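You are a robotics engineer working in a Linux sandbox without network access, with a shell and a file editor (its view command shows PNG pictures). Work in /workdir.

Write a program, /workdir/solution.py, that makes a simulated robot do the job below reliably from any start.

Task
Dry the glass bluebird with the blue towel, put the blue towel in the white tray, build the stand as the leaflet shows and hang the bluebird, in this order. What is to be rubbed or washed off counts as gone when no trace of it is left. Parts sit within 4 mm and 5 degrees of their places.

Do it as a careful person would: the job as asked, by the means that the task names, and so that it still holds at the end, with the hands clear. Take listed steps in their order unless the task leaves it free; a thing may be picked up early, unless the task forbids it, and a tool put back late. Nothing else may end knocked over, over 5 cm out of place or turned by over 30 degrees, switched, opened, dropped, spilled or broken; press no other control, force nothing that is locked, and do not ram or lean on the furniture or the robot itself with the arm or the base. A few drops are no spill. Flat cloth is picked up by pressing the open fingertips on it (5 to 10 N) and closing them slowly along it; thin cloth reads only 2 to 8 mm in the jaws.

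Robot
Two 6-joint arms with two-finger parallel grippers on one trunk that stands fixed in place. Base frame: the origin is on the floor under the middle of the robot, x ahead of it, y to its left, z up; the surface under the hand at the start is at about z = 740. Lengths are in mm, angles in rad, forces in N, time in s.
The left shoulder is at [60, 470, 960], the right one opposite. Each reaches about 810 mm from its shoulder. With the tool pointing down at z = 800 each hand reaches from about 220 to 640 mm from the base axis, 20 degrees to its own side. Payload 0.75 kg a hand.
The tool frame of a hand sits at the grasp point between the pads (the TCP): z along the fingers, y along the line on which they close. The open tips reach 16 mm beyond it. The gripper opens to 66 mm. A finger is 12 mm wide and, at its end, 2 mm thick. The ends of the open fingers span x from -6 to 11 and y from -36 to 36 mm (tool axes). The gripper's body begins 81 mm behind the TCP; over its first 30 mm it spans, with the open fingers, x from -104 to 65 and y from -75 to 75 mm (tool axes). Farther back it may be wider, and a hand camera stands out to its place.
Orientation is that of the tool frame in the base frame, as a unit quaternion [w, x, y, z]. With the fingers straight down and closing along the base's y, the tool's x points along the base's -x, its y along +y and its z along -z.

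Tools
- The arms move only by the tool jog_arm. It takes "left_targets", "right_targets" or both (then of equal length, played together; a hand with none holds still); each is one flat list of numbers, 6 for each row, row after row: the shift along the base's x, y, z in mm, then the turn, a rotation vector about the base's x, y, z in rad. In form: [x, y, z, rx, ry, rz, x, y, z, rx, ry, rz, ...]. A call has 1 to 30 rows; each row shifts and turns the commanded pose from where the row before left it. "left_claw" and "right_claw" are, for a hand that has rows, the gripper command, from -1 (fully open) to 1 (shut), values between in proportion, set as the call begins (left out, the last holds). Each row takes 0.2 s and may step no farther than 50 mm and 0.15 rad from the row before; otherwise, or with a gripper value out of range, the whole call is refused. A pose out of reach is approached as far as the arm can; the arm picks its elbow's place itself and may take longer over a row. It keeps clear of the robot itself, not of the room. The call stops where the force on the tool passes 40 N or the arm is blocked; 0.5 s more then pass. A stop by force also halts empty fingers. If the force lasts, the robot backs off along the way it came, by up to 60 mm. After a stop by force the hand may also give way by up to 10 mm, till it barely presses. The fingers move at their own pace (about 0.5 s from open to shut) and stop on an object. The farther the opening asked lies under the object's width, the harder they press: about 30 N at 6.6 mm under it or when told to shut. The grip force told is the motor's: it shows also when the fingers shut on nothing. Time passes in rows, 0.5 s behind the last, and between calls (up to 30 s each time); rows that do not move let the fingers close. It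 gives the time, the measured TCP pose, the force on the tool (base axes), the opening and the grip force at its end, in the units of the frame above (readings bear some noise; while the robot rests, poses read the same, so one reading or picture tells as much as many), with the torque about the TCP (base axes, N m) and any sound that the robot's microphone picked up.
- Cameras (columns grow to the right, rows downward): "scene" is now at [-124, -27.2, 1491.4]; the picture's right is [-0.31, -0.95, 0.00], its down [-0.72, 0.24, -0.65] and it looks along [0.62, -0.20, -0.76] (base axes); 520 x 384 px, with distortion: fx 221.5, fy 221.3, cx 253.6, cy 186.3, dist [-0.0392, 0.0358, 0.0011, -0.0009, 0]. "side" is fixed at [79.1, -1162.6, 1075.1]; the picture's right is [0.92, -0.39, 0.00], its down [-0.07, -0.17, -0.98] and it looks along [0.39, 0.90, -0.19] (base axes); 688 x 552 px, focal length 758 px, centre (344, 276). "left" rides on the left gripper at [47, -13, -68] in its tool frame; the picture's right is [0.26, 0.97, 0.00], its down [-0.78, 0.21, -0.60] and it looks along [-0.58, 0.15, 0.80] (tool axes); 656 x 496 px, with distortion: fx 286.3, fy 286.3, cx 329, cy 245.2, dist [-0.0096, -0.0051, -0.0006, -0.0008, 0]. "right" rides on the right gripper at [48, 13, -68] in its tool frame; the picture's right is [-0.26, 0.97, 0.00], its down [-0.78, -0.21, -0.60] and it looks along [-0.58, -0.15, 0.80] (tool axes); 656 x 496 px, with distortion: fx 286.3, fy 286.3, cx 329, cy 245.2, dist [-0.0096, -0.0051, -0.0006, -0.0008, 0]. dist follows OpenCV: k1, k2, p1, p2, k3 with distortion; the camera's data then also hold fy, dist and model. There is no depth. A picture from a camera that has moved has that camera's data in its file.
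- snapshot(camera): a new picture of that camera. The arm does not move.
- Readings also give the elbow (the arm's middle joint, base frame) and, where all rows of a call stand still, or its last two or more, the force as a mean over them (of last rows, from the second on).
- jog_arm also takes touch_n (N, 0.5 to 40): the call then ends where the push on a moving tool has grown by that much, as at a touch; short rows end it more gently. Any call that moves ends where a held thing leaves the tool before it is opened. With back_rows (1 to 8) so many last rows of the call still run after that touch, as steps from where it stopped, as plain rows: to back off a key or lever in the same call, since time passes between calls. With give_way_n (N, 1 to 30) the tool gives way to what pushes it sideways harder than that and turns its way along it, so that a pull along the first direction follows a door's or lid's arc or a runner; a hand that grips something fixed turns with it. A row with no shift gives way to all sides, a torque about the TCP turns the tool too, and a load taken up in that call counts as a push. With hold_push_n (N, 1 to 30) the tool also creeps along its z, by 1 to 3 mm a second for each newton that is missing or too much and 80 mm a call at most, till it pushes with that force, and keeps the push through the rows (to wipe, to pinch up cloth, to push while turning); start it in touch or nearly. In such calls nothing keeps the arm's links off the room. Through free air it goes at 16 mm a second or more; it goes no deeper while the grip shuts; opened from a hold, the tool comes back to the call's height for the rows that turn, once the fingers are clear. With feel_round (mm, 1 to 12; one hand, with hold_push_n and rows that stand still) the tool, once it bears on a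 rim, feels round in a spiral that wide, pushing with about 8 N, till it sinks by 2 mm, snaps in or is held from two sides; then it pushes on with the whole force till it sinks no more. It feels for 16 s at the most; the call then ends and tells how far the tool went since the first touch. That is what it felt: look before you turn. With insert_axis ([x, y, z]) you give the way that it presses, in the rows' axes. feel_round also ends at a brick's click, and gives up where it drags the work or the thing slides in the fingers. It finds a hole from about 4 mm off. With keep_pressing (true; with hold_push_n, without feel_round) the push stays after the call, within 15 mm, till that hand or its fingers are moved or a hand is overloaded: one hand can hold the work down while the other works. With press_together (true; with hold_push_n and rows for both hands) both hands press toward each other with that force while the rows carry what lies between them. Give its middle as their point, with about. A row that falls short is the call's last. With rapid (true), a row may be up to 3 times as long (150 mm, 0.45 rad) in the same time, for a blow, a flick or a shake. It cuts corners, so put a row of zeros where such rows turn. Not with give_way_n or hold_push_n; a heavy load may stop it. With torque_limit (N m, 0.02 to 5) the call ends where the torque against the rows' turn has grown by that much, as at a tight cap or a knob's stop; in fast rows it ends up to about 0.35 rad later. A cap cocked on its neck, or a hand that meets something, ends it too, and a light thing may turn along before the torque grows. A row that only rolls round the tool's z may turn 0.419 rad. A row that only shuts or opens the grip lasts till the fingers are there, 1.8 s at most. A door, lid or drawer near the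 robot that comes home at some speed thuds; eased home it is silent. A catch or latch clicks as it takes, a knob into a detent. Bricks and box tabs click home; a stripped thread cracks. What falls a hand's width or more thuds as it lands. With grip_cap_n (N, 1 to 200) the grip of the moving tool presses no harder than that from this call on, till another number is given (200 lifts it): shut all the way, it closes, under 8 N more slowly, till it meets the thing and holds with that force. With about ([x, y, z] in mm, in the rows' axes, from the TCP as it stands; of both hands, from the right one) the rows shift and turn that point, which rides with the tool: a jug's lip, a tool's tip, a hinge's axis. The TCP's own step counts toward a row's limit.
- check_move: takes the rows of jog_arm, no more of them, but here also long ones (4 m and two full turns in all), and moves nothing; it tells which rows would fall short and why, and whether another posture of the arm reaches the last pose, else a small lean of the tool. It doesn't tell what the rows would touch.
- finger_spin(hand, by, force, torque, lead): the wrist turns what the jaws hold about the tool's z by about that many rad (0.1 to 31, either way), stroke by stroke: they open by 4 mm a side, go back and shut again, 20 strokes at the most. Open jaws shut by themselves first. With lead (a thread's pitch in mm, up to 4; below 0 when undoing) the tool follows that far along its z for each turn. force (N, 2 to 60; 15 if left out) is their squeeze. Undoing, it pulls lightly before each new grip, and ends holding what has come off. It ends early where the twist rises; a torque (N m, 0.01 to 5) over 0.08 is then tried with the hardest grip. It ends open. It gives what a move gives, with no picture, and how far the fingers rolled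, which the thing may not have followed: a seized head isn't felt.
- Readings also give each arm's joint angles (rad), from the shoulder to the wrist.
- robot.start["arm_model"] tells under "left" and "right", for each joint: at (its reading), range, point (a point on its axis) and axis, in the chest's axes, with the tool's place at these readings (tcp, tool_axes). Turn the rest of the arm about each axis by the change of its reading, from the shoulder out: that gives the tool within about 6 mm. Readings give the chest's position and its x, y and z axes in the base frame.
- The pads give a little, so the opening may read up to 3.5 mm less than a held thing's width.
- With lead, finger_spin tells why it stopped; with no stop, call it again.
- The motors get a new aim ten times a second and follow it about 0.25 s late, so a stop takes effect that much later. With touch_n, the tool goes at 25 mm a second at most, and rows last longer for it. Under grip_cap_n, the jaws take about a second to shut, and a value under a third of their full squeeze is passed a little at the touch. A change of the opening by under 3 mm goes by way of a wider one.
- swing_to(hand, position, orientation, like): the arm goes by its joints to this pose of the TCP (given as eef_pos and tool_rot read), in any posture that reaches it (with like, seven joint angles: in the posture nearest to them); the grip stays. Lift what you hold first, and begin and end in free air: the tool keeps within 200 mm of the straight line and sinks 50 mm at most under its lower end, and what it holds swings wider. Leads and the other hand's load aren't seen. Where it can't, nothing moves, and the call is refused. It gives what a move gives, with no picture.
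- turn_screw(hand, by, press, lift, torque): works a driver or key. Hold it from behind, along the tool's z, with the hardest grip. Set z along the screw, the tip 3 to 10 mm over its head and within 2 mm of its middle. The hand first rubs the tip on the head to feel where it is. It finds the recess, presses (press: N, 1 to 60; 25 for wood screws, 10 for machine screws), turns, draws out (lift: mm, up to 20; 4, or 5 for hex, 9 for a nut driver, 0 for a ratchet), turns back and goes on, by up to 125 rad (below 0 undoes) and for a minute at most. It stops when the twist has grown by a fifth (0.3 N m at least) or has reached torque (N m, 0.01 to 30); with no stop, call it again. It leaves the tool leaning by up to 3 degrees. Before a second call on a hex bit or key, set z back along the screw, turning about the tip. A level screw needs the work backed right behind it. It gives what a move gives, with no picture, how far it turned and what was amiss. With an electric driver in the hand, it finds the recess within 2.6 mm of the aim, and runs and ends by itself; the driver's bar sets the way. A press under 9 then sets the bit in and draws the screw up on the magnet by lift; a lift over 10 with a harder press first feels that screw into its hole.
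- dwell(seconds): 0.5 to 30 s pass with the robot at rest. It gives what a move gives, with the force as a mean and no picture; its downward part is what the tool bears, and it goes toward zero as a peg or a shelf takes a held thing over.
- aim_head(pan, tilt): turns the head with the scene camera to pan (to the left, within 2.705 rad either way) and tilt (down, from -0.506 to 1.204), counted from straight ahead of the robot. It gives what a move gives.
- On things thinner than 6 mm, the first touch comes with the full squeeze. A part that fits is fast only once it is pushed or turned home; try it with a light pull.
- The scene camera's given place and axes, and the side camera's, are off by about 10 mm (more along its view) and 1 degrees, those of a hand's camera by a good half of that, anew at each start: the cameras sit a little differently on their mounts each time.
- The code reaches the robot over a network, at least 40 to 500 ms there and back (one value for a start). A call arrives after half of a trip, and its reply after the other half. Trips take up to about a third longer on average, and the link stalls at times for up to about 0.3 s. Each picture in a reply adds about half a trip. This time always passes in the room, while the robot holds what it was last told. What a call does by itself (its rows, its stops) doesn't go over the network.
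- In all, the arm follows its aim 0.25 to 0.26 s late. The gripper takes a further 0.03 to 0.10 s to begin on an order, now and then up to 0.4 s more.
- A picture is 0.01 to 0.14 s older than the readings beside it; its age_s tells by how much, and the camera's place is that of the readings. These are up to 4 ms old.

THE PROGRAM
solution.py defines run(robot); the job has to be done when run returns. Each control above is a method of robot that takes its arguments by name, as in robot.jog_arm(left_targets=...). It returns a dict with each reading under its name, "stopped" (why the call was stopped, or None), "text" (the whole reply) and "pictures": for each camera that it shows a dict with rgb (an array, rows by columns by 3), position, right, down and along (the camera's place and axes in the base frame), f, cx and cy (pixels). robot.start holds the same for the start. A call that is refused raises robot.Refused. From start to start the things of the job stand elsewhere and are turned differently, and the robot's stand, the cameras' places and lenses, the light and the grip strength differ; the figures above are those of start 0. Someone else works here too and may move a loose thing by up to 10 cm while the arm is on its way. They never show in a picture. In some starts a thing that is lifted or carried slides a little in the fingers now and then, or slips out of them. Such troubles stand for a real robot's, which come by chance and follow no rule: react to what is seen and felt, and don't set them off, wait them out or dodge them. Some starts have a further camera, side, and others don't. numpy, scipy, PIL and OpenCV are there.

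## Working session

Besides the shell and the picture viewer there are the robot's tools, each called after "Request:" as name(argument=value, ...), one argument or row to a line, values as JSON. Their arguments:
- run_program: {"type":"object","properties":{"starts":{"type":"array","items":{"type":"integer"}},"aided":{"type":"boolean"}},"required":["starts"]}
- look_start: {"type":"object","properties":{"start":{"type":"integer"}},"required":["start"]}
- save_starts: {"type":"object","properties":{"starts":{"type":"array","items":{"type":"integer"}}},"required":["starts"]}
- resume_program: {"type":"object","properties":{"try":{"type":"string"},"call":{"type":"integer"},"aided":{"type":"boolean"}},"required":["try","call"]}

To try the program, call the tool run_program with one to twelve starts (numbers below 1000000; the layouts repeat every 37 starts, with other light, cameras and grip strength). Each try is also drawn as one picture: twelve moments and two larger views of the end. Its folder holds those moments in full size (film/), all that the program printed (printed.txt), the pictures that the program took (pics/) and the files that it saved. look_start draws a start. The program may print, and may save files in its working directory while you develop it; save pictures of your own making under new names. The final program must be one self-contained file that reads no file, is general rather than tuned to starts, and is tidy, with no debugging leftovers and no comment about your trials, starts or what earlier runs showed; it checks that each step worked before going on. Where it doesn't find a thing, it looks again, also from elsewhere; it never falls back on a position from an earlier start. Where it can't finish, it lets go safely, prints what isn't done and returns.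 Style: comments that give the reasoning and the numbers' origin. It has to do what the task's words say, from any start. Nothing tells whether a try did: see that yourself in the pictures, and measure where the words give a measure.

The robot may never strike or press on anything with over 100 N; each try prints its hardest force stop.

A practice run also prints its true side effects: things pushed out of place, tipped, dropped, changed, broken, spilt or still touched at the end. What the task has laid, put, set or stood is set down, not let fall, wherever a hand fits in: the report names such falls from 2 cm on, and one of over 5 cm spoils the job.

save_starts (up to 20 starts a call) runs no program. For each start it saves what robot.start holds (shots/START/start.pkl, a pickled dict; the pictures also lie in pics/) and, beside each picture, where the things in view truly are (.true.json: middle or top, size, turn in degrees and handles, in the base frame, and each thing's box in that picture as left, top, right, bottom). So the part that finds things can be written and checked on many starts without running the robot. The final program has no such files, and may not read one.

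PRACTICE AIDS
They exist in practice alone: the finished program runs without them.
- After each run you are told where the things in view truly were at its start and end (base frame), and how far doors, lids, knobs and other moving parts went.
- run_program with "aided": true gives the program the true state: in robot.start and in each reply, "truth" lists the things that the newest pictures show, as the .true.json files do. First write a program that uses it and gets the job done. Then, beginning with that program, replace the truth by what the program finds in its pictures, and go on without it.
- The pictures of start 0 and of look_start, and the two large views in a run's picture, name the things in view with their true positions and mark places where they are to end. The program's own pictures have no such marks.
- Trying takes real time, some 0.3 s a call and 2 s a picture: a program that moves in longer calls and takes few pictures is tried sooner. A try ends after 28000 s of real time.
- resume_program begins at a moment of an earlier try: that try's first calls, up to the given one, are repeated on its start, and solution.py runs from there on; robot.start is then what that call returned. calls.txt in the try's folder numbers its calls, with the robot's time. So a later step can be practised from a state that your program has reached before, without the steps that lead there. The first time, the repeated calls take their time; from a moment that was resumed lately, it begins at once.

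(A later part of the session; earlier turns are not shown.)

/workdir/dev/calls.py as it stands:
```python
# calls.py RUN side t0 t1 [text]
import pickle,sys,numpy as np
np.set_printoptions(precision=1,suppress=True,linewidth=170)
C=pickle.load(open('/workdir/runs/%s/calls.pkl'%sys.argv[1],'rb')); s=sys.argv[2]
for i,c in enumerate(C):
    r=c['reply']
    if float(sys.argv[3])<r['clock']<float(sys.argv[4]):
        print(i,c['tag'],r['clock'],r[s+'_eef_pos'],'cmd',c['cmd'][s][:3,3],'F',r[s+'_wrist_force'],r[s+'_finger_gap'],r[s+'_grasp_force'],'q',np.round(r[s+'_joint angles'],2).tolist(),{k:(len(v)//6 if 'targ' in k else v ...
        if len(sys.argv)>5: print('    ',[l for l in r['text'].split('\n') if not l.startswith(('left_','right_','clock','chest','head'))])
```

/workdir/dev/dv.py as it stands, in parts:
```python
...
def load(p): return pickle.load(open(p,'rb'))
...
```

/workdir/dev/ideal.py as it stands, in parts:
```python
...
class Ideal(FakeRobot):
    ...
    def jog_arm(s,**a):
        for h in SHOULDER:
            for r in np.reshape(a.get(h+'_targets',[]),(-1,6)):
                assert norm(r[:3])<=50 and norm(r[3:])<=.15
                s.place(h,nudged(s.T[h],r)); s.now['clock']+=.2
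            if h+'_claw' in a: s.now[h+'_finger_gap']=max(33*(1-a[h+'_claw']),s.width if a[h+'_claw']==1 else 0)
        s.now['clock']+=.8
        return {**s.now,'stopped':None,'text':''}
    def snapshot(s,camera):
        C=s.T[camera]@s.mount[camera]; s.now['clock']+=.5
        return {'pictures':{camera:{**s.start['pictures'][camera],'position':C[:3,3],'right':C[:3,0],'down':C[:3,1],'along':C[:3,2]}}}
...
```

```bash
cd /workdir && cp -r src dev/src_021 && ls runs | tail -14 && grep -n "" runs/021_start239/trace.txt | sed -n '/mount first/,$p' | cut -c1-170 | head -120
```

```text
020_start217
020_start220
021_start222
021_start223
021_start225
021_start226
021_start227
021_start234
021_start236
021_start239
021_start240
021_start242
021_start243
021_start246
110:  263  32 mount first upright
111:  263  32   locate first upright
112:  278  33       fit holder 1.00/83/4 d0.6/0.0
113:  278  33       fit first upright 0.97/91/2 d0.5/0.3
114:  278  33     seated first upright -> True 16s
115:  278  33   choose first upright <1.05,R,4812> at [  3.   -1.7 116. ] way [-0.8  0.4 -0.5] close [-0.5 -0.9  0. ] slant 0.00
116:  278  33   take R first upright 4812
117:  282  34     fit first upright 0.99/84/1 d0.2/0.1
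118:  284  35     fit first upright 1.00/83/0 d0.0/0.0
119:  287  36     fit first upright 0.96/74/0 d0.0/0.0
120:  293  36     line miss [-0.8 -0.4 -3.4] F [ 6.  1. -8.] gap 9.2
121:  295  36     line miss [-1.1 -0.3 -4.8] F [ 0.  1. -9.] gap 9.2
122:  295  36     check_hold R
123:  295  37       fit first upright 0.92/65/1 d3.0/1.4
124:  295  37   best_goal R G24:0.0 -> (473,-117,744;-148) 0s
125:  295  37   insert R . 30.00 . 140
126:  301  37     check_hold R
127:  301  38       fit first upright 0.95/62/0 d0.7/0.1
128:  303  38     line miss [-0.6 -0.1 -1.5] F [1. 2. 3.] gap 9.2
129:  303  38     line_up R . 140
130:  308  39       fit base 1.00/70/1 d0.5/0.0
131:  308  39       fit first upright 0.94/68/2 d2.0/0.6
132:  313  40       fit base 1.00/112/1 d0.4/0.0
133:  313  40       fit first upright 0.97/64/0 d0.0/0.0
134:  320  41       fit base 1.00/112/2 d0.5/0.0
135:  320  41       fit first upright 0.91/120/0 d0.2/0.0
136:  322  41     line miss [ 1.1 -0.8 -0.7] F [2. 2. 3.] gap 9.2
137:  322  42     fit base 1.00/106/0 d0.1/0.0
138:  322  42     fit first upright 0.87/118/1 d0.1/0.0
139:  323  42     line miss [-0.4 -0.1 -0.5] F [-3. -6.  2.] gap 9.2
140:  323  43     fit base 1.00/105/0 d0.0/0.0
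141:  323  43     fit first upright 0.89/119/0 d0.1/0.0
142:  325  43     line miss [-0.5 -0.1 -0.9] F [-1. -0.  3.] gap 9.2
143:  327  43     line miss [1.1 1.4 5.3] F [-1. -1.  9.] gap 9.2
144:  327  43     let_go R (-76,0,4;0) . base
145:  330  43       line miss [1.5 1.1 1. ] F [ 7.  9. -6.] gap 23.3
146:  330  43   locate first upright
147:  340  44       fit base 0.99/173/4 d0.4/0.1
148:  340  44       fit first upright 0.93/91/1 d1.4/0.1
149:  340  44     seated first upright -> True 13s
150:  340  44 mount second upright
151:  340  44   locate second upright
152:  344  45       fit holder 1.00/51/0 d0.1/0.0
153:  344  45       fit second upright 0.92/86/1 d0.4/0.3
154:  344  45     seated second upright -> True 7s
155:  344  45   choose second upright <1.09,R,4818> at [  6.   -3.5 110. ] way [-0.8  0.4 -0.5] close [0.5 0.9 0. ] slant 0.00
156:  344  45   take R second upright 4818
157:  352  46     fit second upright 0.80/56/0 d0.1/0.2
158:  354  47     fit second upright 0.69/55/0 d0.0/0.0
159:  356  48     fit second upright 0.52/54/0 d0.0/0.0
160:  360  48     line miss [-0.9 -0.2 -1.2] F [ 7. -0. -9.] gap 9.1
161:  362  48     line miss [-1.6  0.  -1.9] F [  0.  -0. -10.] gap 9.1
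162:  362  48     check_hold R
163:  362  49       fit second upright 0.81/58/1 d12.9/6.2
164:  362  49   best_goal R G24:0.0 -> (326,-83,744;-58) 0s
165:  362  49   insert R . 30.00 . 140
166:  366  49     REPLY clock: 365.8 left_eef_pos: [306.1, 392.6, 1048.2] left_tool_rot: [0.032, -0.004, 0.999, -0.002] left_wrist_force: [3.0, -1.2, 1.9] left_wrist_torq
167:  366  49     TROUBLE the right arm was stopped: stopped in row 7 (right hand): the force on the tool passed its limit at 40 N (the readings are from after the stop);
168:  366  49 recover
169:  366  49 mount second upright
170:  366  49   locate base
171:  374  50     fit base 0.98/192/1 d0.0/0.0
172:  374  50   best_goal R G24:0.0 -> (326,-83,744;-58) 0s
173:  374  50   insert R . 30.00 . 140
174:  376  50     REPLY clock: 376.3 left_eef_pos: [386.6, -25.6, 973.6] left_tool_rot: [0.196, 0.923, -0.128, 0.306] left_wrist_force: [1.3, -2.3, 1.2] left_wrist_torque
175:  376  50     TROUBLE the right arm was stopped: stopped in row 6 (right hand): the force on the tool passed its limit at 40 N (the readings are from after the stop);
176:  376  50 recover
177:  376  50 mount second upright
178:  376  50   locate base
179:  379  51     fit base 0.99/166/2 d0.1/0.0
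180:  379  51   best_goal R G24:0.0 -> (326,-83,744;-58) 0s
181:  379  51   insert R . 30.00 . 140
182:  389  51     REPLY clock: 389.1 left_eef_pos: [306.7, 394.2, 1049.1] left_tool_rot: [0.031, -0.007, 0.999, -0.005] left_wrist_force: [-0.2, -0.5, 0.1] left_wrist_tor
183:  389  51     TROUBLE the right arm was stopped: stopped in row 6 (right hand): the force on the tool passed its limit at 40 N (the readings are from after the stop);
184:  389  51 recover
185:  389  51 mount second upright
186:  389  51   locate base
187:  394  52     fit base 0.99/178/3 d0.2/0.0
188:  394  52   put_by R G24:0.0
189:  394  52     relay second upright . -> <G66:7.4,.> 1s
190:  394  52     best_goal R G66:7.4 -> . 0s
191:  394  52     best_goal R G70:4.1 -> . 0s
192:  394  52     best_goal R G70:4.1 -> . 0s
193:  394  52     best_goal R G70:4.1 -> (555,-27,754;169) 0s
194:  394  52     set_down R (555,-27,754;169)
195:  399  52       REPLY clock: 399.3 left_eef_pos: [330.6, -41.1, 884.2] left_tool_rot: [-0.18, 0.004, 0.939, -0.294] left_wrist_force: [-0.9, 1.3, -0.2] left_wrist_tor
196:  399  52       TROUBLE the right arm was stopped: stopped in row 15 (right hand): the arm was blocked; the commanded pose is now the measured one
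197:  399  52 recover
198:  399  52 mount second upright
199:  399  52   locate base
200:  402  53     fit base 0.98/195/1 d0.0/0.0
201:  402  53   put_by R G24:0.0
202:  402  53     relay second upright . -> <G66:7.4,.> 1s
203:  402  53     best_goal R G66:7.4 -> . 0s
204:  402  53     best_goal R G70:4.1 -> . 0s
205:  402  53     best_goal R G70:4.1 -> . 0s
206:  402  53     best_goal R G70:4.1 -> (555,-27,754;169) 0s
207:  402  53     set_down R (555,-27,754;169)
208:  409  53       REPLY clock: 409.1 left_eef_pos: [376.7, -50.2, 921.4] left_tool_rot: [-0.116, -0.056, 0.925, -0.357] left_wrist_force: [-3.0, 3.6, -0.5] left_wrist_t
209:  409  53       TROUBLE the second upright slipped out of the right hand
210:  409  53 recover
211:  409  53 mount second upright
212:  409  53   locate second upright
213:  425  55     NOFIT second upright 0.56/68/1 d4.6/6.0
214:  434  56     NOFIT second upright 0.27/187/0 d2.3/1.7
215:  442  57     NOFIT second upright 0.36/72/2 d3.5/11.7
216:  450  58     NOFIT second upright 0.20/303/0 d10.0/1.5
217:  459  59     NOFIT second upright 0.34/291/1 d19.8/3.8
218:  466  60     NOFIT second upright 0.66/190/57 d25.8/51.5
219:  472  61     NOFIT second upright 0.40/211/2 d3.1/1.4
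220:  482  62     NOFIT second upright 0.30/267/0 d7.6/2.4
221:  482  62     TROUBLE the second upright was not found
222:  482  62 recover
223:  482  62 mount second upright
224:  482  62   locate second upright
225:  494  64     NOFIT second upright 0.32/134/0 d2.7/1.1
226:  502  65     fit second upright 0.71/14/3 d11.1/6.4
227:  502  65   locate second upright
228:  509  66     NOFIT second upright 0.04/117/0 d1.1/0.4
229:  509  66     NOFIT second upright 0.03/121/0 d0.2/0.9
```

```bash
cd /workdir && tail -48 runs/021_start246/trace.txt | cut -c1-170; python3 - <<'E'
import pickle,numpy as np
C=pickle.load(open('runs/021_start246/calls.pkl','rb'))
print(len(C), C[-12]['reply']['clock'])
E
```

```text
  655  85     seated hook -> True 20s
  655  85 mount bird
  655  85   locate bird
  665  86     fit bird 0.99/246/1 d0.1/0.0
  665  86   choose bird <3.25,L,16> at [ 14.8 -31.7  18.1] way [ 0.  -0.2 -1. ] close [1. 0. 0.] slant 0.00
  665  86   take L bird 16
  674  87     fit bird 0.97/183/1 d0.1/0.0
  676  88     fit bird 0.92/183/1 d0.0/0.0
  680  89     fit bird 0.91/185/1 d0.0/0.0
  685  89     line miss [-1.6  0.8 -4.4] F [ 5. -3. -8.] gap 44.4
  687  89     line miss [-2.2  1.8 -5.2] F [ 2. -2. -8.] gap 44.4
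  687  89     check_hold L
  687  90       fit bird 0.92/178/10 d2.6/2.1
  687  90   best_goal L G12:0.0 -> (377,-23,873;-160) 0s
  706  90   check_hold L
  706  91     fit bird 0.94/179/0 d0.1/0.1
  708  91   line miss [-0.7  0.9 -1.1] F [-5.  7.  4.] gap 44.4
  708  91   line_up L . 170 0.80
  714  92     fit base 0.99/77/2 d0.0/0.0
  714  92     NOFIT first upright 0.36/11/0 d0.0/0.1
  714  92     NOFIT second upright 0.44/36/0 d0.0/0.0
  714  92     fit bar 0.89/106/3 d1.0/0.1
  714  92     fit hook 0.95/61/1 d0.2/0.4
  714  92     fit bird 0.94/155/6 d0.3/0.2
  720  93     fit base 0.88/124/0 d0.1/0.0
  720  93     NOFIT first upright 0.48/67/0 d0.0/0.1
  720  93     fit second upright 0.71/66/0 d0.0/0.0
  720  93     fit bar 0.85/110/3 d0.4/0.1
  720  93     fit hook 0.95/64/0 d0.1/0.2
  720  93     fit bird 0.85/136/1 d0.1/0.1
  720  94   fit base 0.75/77/1 d0.0/0.0
  720  94   fit first upright 0.87/31/1 d0.0/0.1
  720  94   fit second upright 0.65/40/0 d0.0/0.0
  720  94   fit bird 0.94/179/0 d0.1/0.0
  723  94   line miss [ 0.5 -0.8  0.4] F [-5.  6.  4.] gap 44.4
  725  94   line miss [-0.6 -0.3  0.7] F [-4.  6.  4.] gap 44.4
  727  94   line miss [-0.7  0.4 -0.5] F [-5.  7.  5.] gap 44.4
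  729  94   line miss [ 0.5 -1.7  5.2] F [-3.  5.  6.] gap 44.4
  730  94   line miss [-0.5 -0.3 -0.1] F [  4.  -6. -11.] gap 44.4
  730  94   let_go L (0,-28,-78;0) . hook
  734  94     line miss [-0.6 -1.3  0.1] F [  5.  -6. -10.] gap 52.3
  734  94   locate bird
  752  95       fit base 0.95/140/1 d0.0/0.0
  752  95       fit bar 0.67/96/6 d0.3/0.3
  752  95       NOFIT hook 0.38/50/0 d0.1/0.3
  752  95       fit bird 0.99/248/16 d5.3/36.3
  752  95     seated bird -> True 19s
  752  95 withdraw
250 725.1
```

```bash
cd /workdir && sed -n '328,345p' runs/021_start246/calls.txt | cut -c1-420; python3 dev/calls.py 021_start246 left 722 740 | cut -c1-260
```

```text
328 714.4 s snapshot
329 720.5 s jog_arm
330 720.8 s snapshot
331 721.4 s snapshot
332 723.3 s jog_arm
333 725.1 s jog_arm
334 727.1 s jog_arm
335 729.1 s jog_arm
336 730.5 s jog_arm
337 731.7 s jog_arm
338 733.9 s jog_arm
339 740.9 s jog_arm
340 742.7 s jog_arm
341 743.7 s jog_arm
342 750.7 s jog_arm
343 751.9 s jog_arm
344 752.2 s snapshot
345 756.4 s jog_arm
237 mount 723.3 [345.9, 2.4, 852.5] cmd [347.4  -0.9 860.3] F [-4.7, 6.2, 4.1] 44.4 27.1 q [0.91, 0.67, 0.0, 2.04, 2.76, 1.0, 0.07] {'left_targets': 4} 
238 mount 725.1 [347.3, -4.8, 850.1] cmd [349.8  -7.8 857.6] F [-3.8, 6.2, 3.5] 44.4 27.2 q [0.92, 0.69, 0.0, 2.01, 2.77, 0.99, 0.08] {'left_targets': 5} 
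239 mount 727.1 [350.3, -13.4, 844.7] cmd [353.2 -17.  853.3] F [-4.6, 7.0, 4.8] 44.4 27.0 q [0.92, 0.72, 0.0, 1.97, 2.77, 0.98, 0.08] {'left_targets': 6} 
240 mount 729.1 [351.4, -15.5, 838.5] cmd [353.9 -17.3 842.7] F [-3.3, 5.4, 6.1] 44.4 26.8 q [0.92, 0.74, 0.0, 1.96, 2.78, 1.0, 0.06] {'left_targets': 6} 
241 mount 730.5 [350.5, -14.1, 839.2] cmd [354.  -16.2 858.7] F [3.5, -6.1, -11.2] 44.4 27.1 q [0.92, 0.74, 0.0, 1.96, 2.77, 0.99, 0.08] {'left_targets': 3} 
242 let_go 731.7 [350.4, -13.8, 839.1] cmd [354.  -16.2 858.7] F [4.4, -6.7, -9.5] 52.3 0.0 q [0.92, 0.73, 0.0, 1.96, 2.77, 0.99, 0.08] {'left_targets': 1, 'left_claw': -0.5878787878787879} 
243 let_go 733.9 [338.2, 17.0, 845.1] cmd [341.4  16.1 863.2] F [4.7, -6.4, -9.8] 52.3 0.1 q [0.9, 0.68, 0.0, 2.1, 2.76, 1.07, 0.05] {'left_targets': 7} 
```

```bash
cd /workdir && python3 - <<'E'
import pickle
C=pickle.load(open('runs/021_start246/calls.pkl','rb'))
A=[c['args'] for c in C[242:249]]
for c in C[242:249]: print(c['tag'],c['reply']['clock'],{k:(len(v)//6 if 'targ' in k else v) for k,v in c['args'].items()}, c['reply']['left_eef_pos'], c['reply']['right_eef_pos'])
open('solution.py','w').write('''
A=%r
def run(robot):
    robot.snapshot(camera="left"); robot.snapshot(camera="right")
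    for k,a in enumerate(A):
        r=robot.jog_arm(**a)
        print(k, r["clock"], r["left_eef_pos"], r["right_eef_pos"])
        if k<3:
            robot.snapshot(camera="left"); robot.snapshot(camera="right")
'''%A)
E
```

```text
let_go 731.7 {'left_targets': 1, 'left_claw': -0.5878787878787879} [350.4, -13.8, 839.1] [292.0, -3.1, 998.9]
let_go 733.9 {'left_targets': 7} [338.2, 17.0, 845.1] [291.9, -3.0, 998.8]
seated 740.9 {'right_targets': 30} [338.0, 17.2, 846.4] [318.1, -545.2, 1048.9]
seated 742.7 {'right_targets': 5} [338.0, 17.3, 846.7] [288.6, -559.9, 1051.6]
seated 743.7 {'left_targets': 1, 'left_claw': -1.0} [338.0, 17.4, 846.4] [288.5, -559.9, 1051.6]
seated 750.7 {'left_targets': 30} [296.3, 104.9, 890.3] [288.2, -559.8, 1051.4]
seated 751.9 {'left_targets': 2} [311.5, 110.8, 891.7] [288.2, -559.8, 1051.4]
```

Request:
resume_program(
  try="021_start246",
  call=336,
)

```text
start 246: the program ran to its end; ended at 755 s after 15 calls; force stops 0; side effects: none; picture: runs/022_start246/film.png
truly, at the start (base frame, mm): blue towel middle [333.0, 0.0, 748.0], its own corners [[266.0, 81.0, 746.0], [266.0, -82.0, 750.0], [405.0, -71.0, 748.0], [405.0, 71.0, 755.0]], 83% lying open; glass bluebird middle [441.0, 170.0, 787.0], turned -90.0 degrees; dish top [383.0, -294.0, 744.0], turned -107.0 degrees; slate stand base middle [511.0, -16.0, 757.0], turned -131.0 degrees; brass upright middle [545.0, -230.0, 847.0], turned -90.0 degrees; brass upright middle [545.0, -280.0, 847.0], turned -90.0 degrees; oak cross bar middle [619.0, -397.0, 748.0], turned 93.0 degrees; brass hook middle [642.0, -355.0, 754.0], turned -72.0 degrees; mailer left inner wall middle [390.0, -733.0, 741.0], turned to 0.0 degrees (shut 90.0, open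 0.0); mailer left wall top middle [390.0, -773.0, 741.0], turned to 0.0 degrees (shut 90.0, open 0.0); mailer left front ear middle [294.0, -829.0, 741.0], turned to -0.0 degrees (shut 90.0, open 0.0); mailer left outer wall middle [390.0, -814.0, 741.0], turned to -0.0 degrees (shut 90.0, open 0.0); heart case middle [325.0, -605.0, 748.0], turned -90.0 degrees; wax pot middle [420.0, -605.0, 748.0], turned -90.0 degrees; mailer left back ear middle [485.0, -829.0, 741.0], turned to 0.0 degrees (shut 90.0, open 0.0); mailer front wall middle [293.0, -950.0, 741.0], turned to -0.0 degrees (shut 90.0, open 0.0)
truly, at the end (base frame, mm): blue towel middle [385.0, -298.0, 756.0], its own corners [[422.0, -375.0, 752.0], [466.0, -261.0, 757.0], [337.0, -222.0, 760.0], [310.0, -331.0, 762.0]], 58% lying open; glass bluebird middle [372.0, -17.0, 867.0], turned -130.0 degrees; dish top [383.0, -294.0, 744.0], turned -107.0 degrees; slate stand base middle [380.0, -51.0, 757.0], turned -161.0 degrees; brass upright middle [309.0, -75.0, 847.0], turned 33.0 degrees; brass upright middle [450.0, -25.0, 847.0], turned -70.0 degrees; oak cross bar middle [380.0, -49.0, 938.0], turned 20.0 degrees; brass hook middle [374.0, -31.0, 943.0], turned -160.0 degrees; heart case middle [325.0, -605.0, 748.0], turned -90.0 degrees; wax pot middle [420.0, -605.0, 748.0], turned -90.0 degrees; mailer left inner wall middle [390.0, -733.0, 741.0], turned to 0.0 degrees (shut 90.0, open 0.0); buffer middle [510.0, -605.0, 748.0], turned -90.0 degrees; mailer left wall top middle [390.0, -773.0, 741.0], turned to 0.0 degrees (shut 90.0, open 0.0); mailer left front ear middle [294.0, -829.0, 741.0], turned to -0.0 degrees (shut 90.0, open 0.0); mailer left outer wall middle [390.0, -814.0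, 741.0], turned to -0.0 degrees (shut 90.0, open 0.0); white tray middle [383.0, -294.0, 752.0], turned -107.0 degrees
truly, parts that move: mailer left inner wall turns from 90 (shut) to 0 (open) degrees: 0 at the start, 0 to 0 on the way, 0 at the end; mailer left wall top turns from 90 (shut) to 0 (open) degrees: 0 at the start, 0 to 0 on the way, 0 at the end; mailer left front ear turns from 90 (shut) to 0 (open) degrees: -0 at the start, -0 to -0 on the way, -0 at the end; mailer left outer wall turns from 90 (shut) to 0 (open) degrees: -0 at the start, -0 to -0 on the way, -0 at the end; mailer left back ear turns from 90 (shut) to 0 (open) degrees: 0 at the start, 0 to 0 on the way, 0 at the end; mailer front wall turns from 90 (shut) to 0 (open) degrees: -0 at the start, -0 to -0 on the way, -0 at the end; mailer left lid wing turns from 90 (shut) to 0 (open) degrees: 0 at the start, 0 to 0 on the way, 0 at the end
0 732.5 [350.4, -14.3, 839.5] [292.1, -2.9, 998.6]
1 735.6 [338.1, 16.7, 846.1] [292.1, -2.8, 998.5]
2 743.2 [337.7, 17.4, 847.1] [318.7, -545.7, 1048.5]
3 745.9 [337.7, 17.5, 847.4] [289.7, -560.9, 1051.7]
4 747.0 [337.6, 17.5, 847.3] [289.5, -560.8, 1051.6]
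5 753.9 [296.1, 104.4, 890.8] [288.7, -560.6, 1051.2]
6 755.1 [312.4, 110.8, 891.2] [288.6, -560.6, 1051.1]
```

```bash
cd /workdir && ls runs/022_start246/pics | head -30; python3 - <<'E'
import glob,cv2,numpy as np
fs=sorted(glob.glob('runs/022_start246/pics/*.png'))
fs=[f for f in fs if 'left' in f or 'right' in f][-8:]
print(fs)
L=[cv2.imread(f) for f in fs if 'left' in f]; R=[cv2.imread(f) for f in fs if 'right' in f]
im=np.vstack([np.hstack(L[:3]),np.hstack(R[:3])])
cv2.imwrite('dev/m.png',im)
E
```

```text
386_left.json
386_left.png
387_right.json
387_right.png
389_left.json
389_left.png
390_right.json
390_right.png
392_left.json
392_left.png
393_right.json
393_right.png
395_left.json
395_left.png
396_right.json
396_right.png
['runs/022_start246/pics/386_left.png', 'runs/022_start246/pics/387_right.png', 'runs/022_start246/pics/389_left.png', 'runs/022_start246/pics/390_right.png', 'runs/022_start246/pics/392_left.png', 'runs/022_start246/pics/393_right.png', 'runs/022_start246/pics/395_left.png', 'runs/022_start246/pics/396_right.png']
```

View /workdir/dev/m.png

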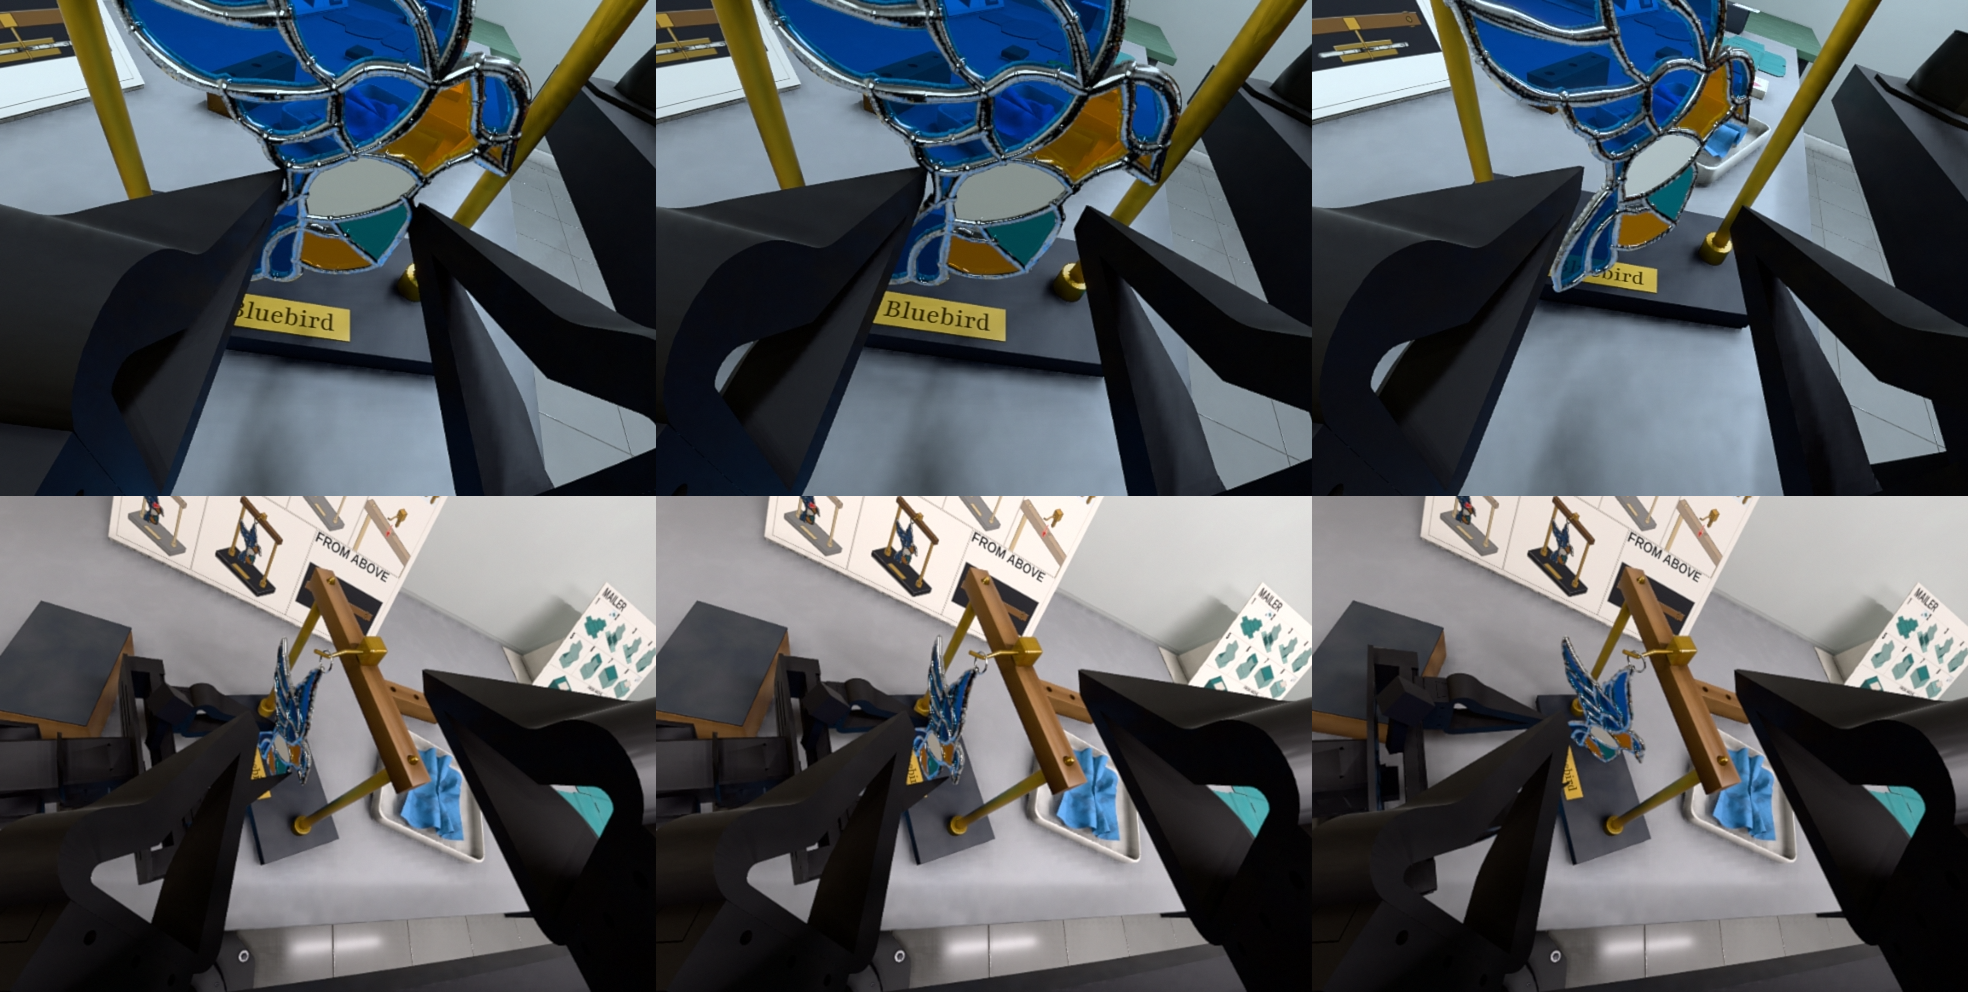

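```bash
cd /workdir && python3 - <<'E'
import pickle
C=pickle.load(open('runs/021_start246/calls.pkl','rb'))
A=[c['args'] for c in C[242:244]]
A[0]['left_claw']=-1.0
open('solution.py','w').write('''
A=%r
def run(robot):
    for k,a in enumerate(A):
        r=robot.jog_arm(**a)
        print(k, r["clock"], r["left_eef_pos"], r["right_eef_pos"])
        robot.snapshot(camera="left"); robot.snapshot(camera="right")
    robot.dwell(seconds=5)
'''%A)
E
```

```text
(no output)
```

Request:
resume_program(
  try="021_start246",
  call=336,
)

```text
start 246: the program ran to its end; ended at 742 s after 7 calls; force stops 0; side effects: none; picture: runs/023_start246/film.png
truly, at the start (base frame, mm): blue towel middle [333.0, 0.0, 748.0], its own corners [[266.0, 81.0, 746.0], [266.0, -82.0, 750.0], [405.0, -71.0, 748.0], [405.0, 71.0, 755.0]], 83% lying open; glass bluebird middle [441.0, 170.0, 787.0], turned -90.0 degrees; dish top [383.0, -294.0, 744.0], turned -107.0 degrees; slate stand base middle [511.0, -16.0, 757.0], turned -131.0 degrees; brass upright middle [545.0, -230.0, 847.0], turned -90.0 degrees; brass upright middle [545.0, -280.0, 847.0], turned -90.0 degrees; oak cross bar middle [619.0, -397.0, 748.0], turned 93.0 degrees; brass hook middle [642.0, -355.0, 754.0], turned -72.0 degrees; mailer left inner wall middle [390.0, -733.0, 741.0], turned to 0.0 degrees (shut 90.0, open 0.0); mailer left wall top middle [390.0, -773.0, 741.0], turned to 0.0 degrees (shut 90.0, open 0.0); mailer left front ear middle [294.0, -829.0, 741.0], turned to -0.0 degrees (shut 90.0, open 0.0); mailer left outer wall middle [390.0, -814.0, 741.0], turned to -0.0 degrees (shut 90.0, open 0.0); heart case middle [325.0, -605.0, 748.0], turned -90.0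 degrees; wax pot middle [420.0, -605.0, 748.0], turned -90.0 degrees; mailer left back ear middle [485.0, -829.0, 741.0], turned to 0.0 degrees (shut 90.0, open 0.0); mailer front wall middle [293.0, -950.0, 741.0], turned to -0.0 degrees (shut 90.0, open 0.0)
truly, at the end (base frame, mm): blue towel middle [385.0, -298.0, 756.0], its own corners [[422.0, -375.0, 752.0], [466.0, -261.0, 757.0], [337.0, -222.0, 760.0], [310.0, -331.0, 762.0]], 58% lying open; glass bluebird middle [372.0, -19.0, 867.0], turned -161.0 degrees; dish top [383.0, -294.0, 744.0], turned -107.0 degrees; slate stand base middle [380.0, -51.0, 757.0], turned -161.0 degrees; brass upright middle [309.0, -75.0, 847.0], turned 32.0 degrees; brass upright middle [450.0, -25.0, 847.0], turned -70.0 degrees; oak cross bar middle [380.0, -49.0, 938.0], turned 19.0 degrees; brass hook middle [374.0, -31.0, 943.0], turned -161.0 degrees; white tray middle [383.0, -294.0, 752.0], turned -107.0 degrees; bluebird stand leaflet middle [755.0, -5.0, 873.0], turned -97.0 degrees
truly, parts that move: mailer left inner wall turns from 90 (shut) to 0 (open) degrees: 0 at the start, 0 to 0 on the way, 0 at the end; mailer left wall top turns from 90 (shut) to 0 (open) degrees: 0 at the start, 0 to 0 on the way, 0 at the end; mailer left front ear turns from 90 (shut) to 0 (open) degrees: -0 at the start, -0 to -0 on the way, -0 at the end; mailer left outer wall turns from 90 (shut) to 0 (open) degrees: -0 at the start, -0 to -0 on the way, -0 at the end; mailer left back ear turns from 90 (shut) to 0 (open) degrees: 0 at the start, 0 to 0 on the way, 0 at the end; mailer front wall turns from 90 (shut) to 0 (open) degrees: -0 at the start, -0 to -0 on the way, -0 at the end
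0 731.7 [350.4, -14.3, 839.3] [292.2, -2.9, 998.7]
1 734.7 [338.3, 17.5, 845.8] [292.1, -2.8, 998.5]
```

```bash
cd /workdir && python3 - <<'E'
import pickle,glob,numpy as np
np.set_printoptions(precision=1,suppress=True)
for d in sorted(glob.glob('runs/01[6-9]*')+glob.glob('runs/02[01]*')):
    try: C=pickle.load(open(d+'/calls.pkl','rb'))
    except Exception: continue
    for i,c in enumerate(C):
        if 'hold_push_n' in c['args']:
            s='left' if 'left_targets' in c['args'] else 'right'
            a,b=C[i-1]['reply'],c['reply']
            print(d[5:],i,'feel' if 'feel_round' in c['args'] else 'push','%.0fs'%(b['clock']-a['clock']),np.array(b[s+'_eef_pos'])-a[s+'_eef_pos'],'gap',b[s+'_finger_gap'],(b['stopped'] or '')[:150])
E
```

```text
016_start49 118 push 2s [ 1.7  1.2 -6. ] gap 9.1 
017_start82 181 feel 17s [-0.3  0.1 -0.4] gap 15.4 
017_start82 196 feel 17s [-0.9  0.5 -0.1] gap 15.4 
017_start82 210 feel 17s [-1.6 -0.5 -0.4] gap 15.4 
018_start134 162 feel 6s [ -0.8   0.  -28.6] gap 9.2 stopped in row 2 (right hand): it sank and bears again, or is held from two sides; the commanded pose is now the measured one
018_start46 98 push 3s [ 1.2  3.1 -9.5] gap 6.9 
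018_start46 128 push 3s [ 1.1  1.2 -0.7] gap 8.8 
018_start52 169 push 3s [-0.1 -0.5 -0.4] gap 8.8 
019_start73 392 feel 13s [ -3.7   2.1 -18.9] gap 12.7 stopped in row 2 (right hand): it sank and bears again, or is held from two sides; the commanded pose is now the measured one
019_start73 394 push 3s [ 1.8  1.5 -5.8] gap 12.8 
020_start193 140 push 3s [-0.3  0.8 -6.5] gap 9.3 
020_start213 166 feel 20s [ -1.4   1.8 -16.5] gap 14.9 
020_start213 267 push 3s [1.8 1.1 0.1] gap 12.9 
020_start213 281 push 3s [1.  1.3 0. ] gap 12.9 
020_start213 295 feel 11s [ 1.7 -5.9 -8.4] gap 12.9 stopped in row 2 (right hand): it sank and bears again, or is held from two sides; the commanded pose is now the measured one
020_start213 297 push 3s [  0.4   2.6 -10.3] gap 12.9 
020_start214 131 push 3s [ 0.2  0.5 -0.5] gap 9.4 
021_start243 233 push 3s [ 1.2  0.6 -0.2] gap 12.9 
```

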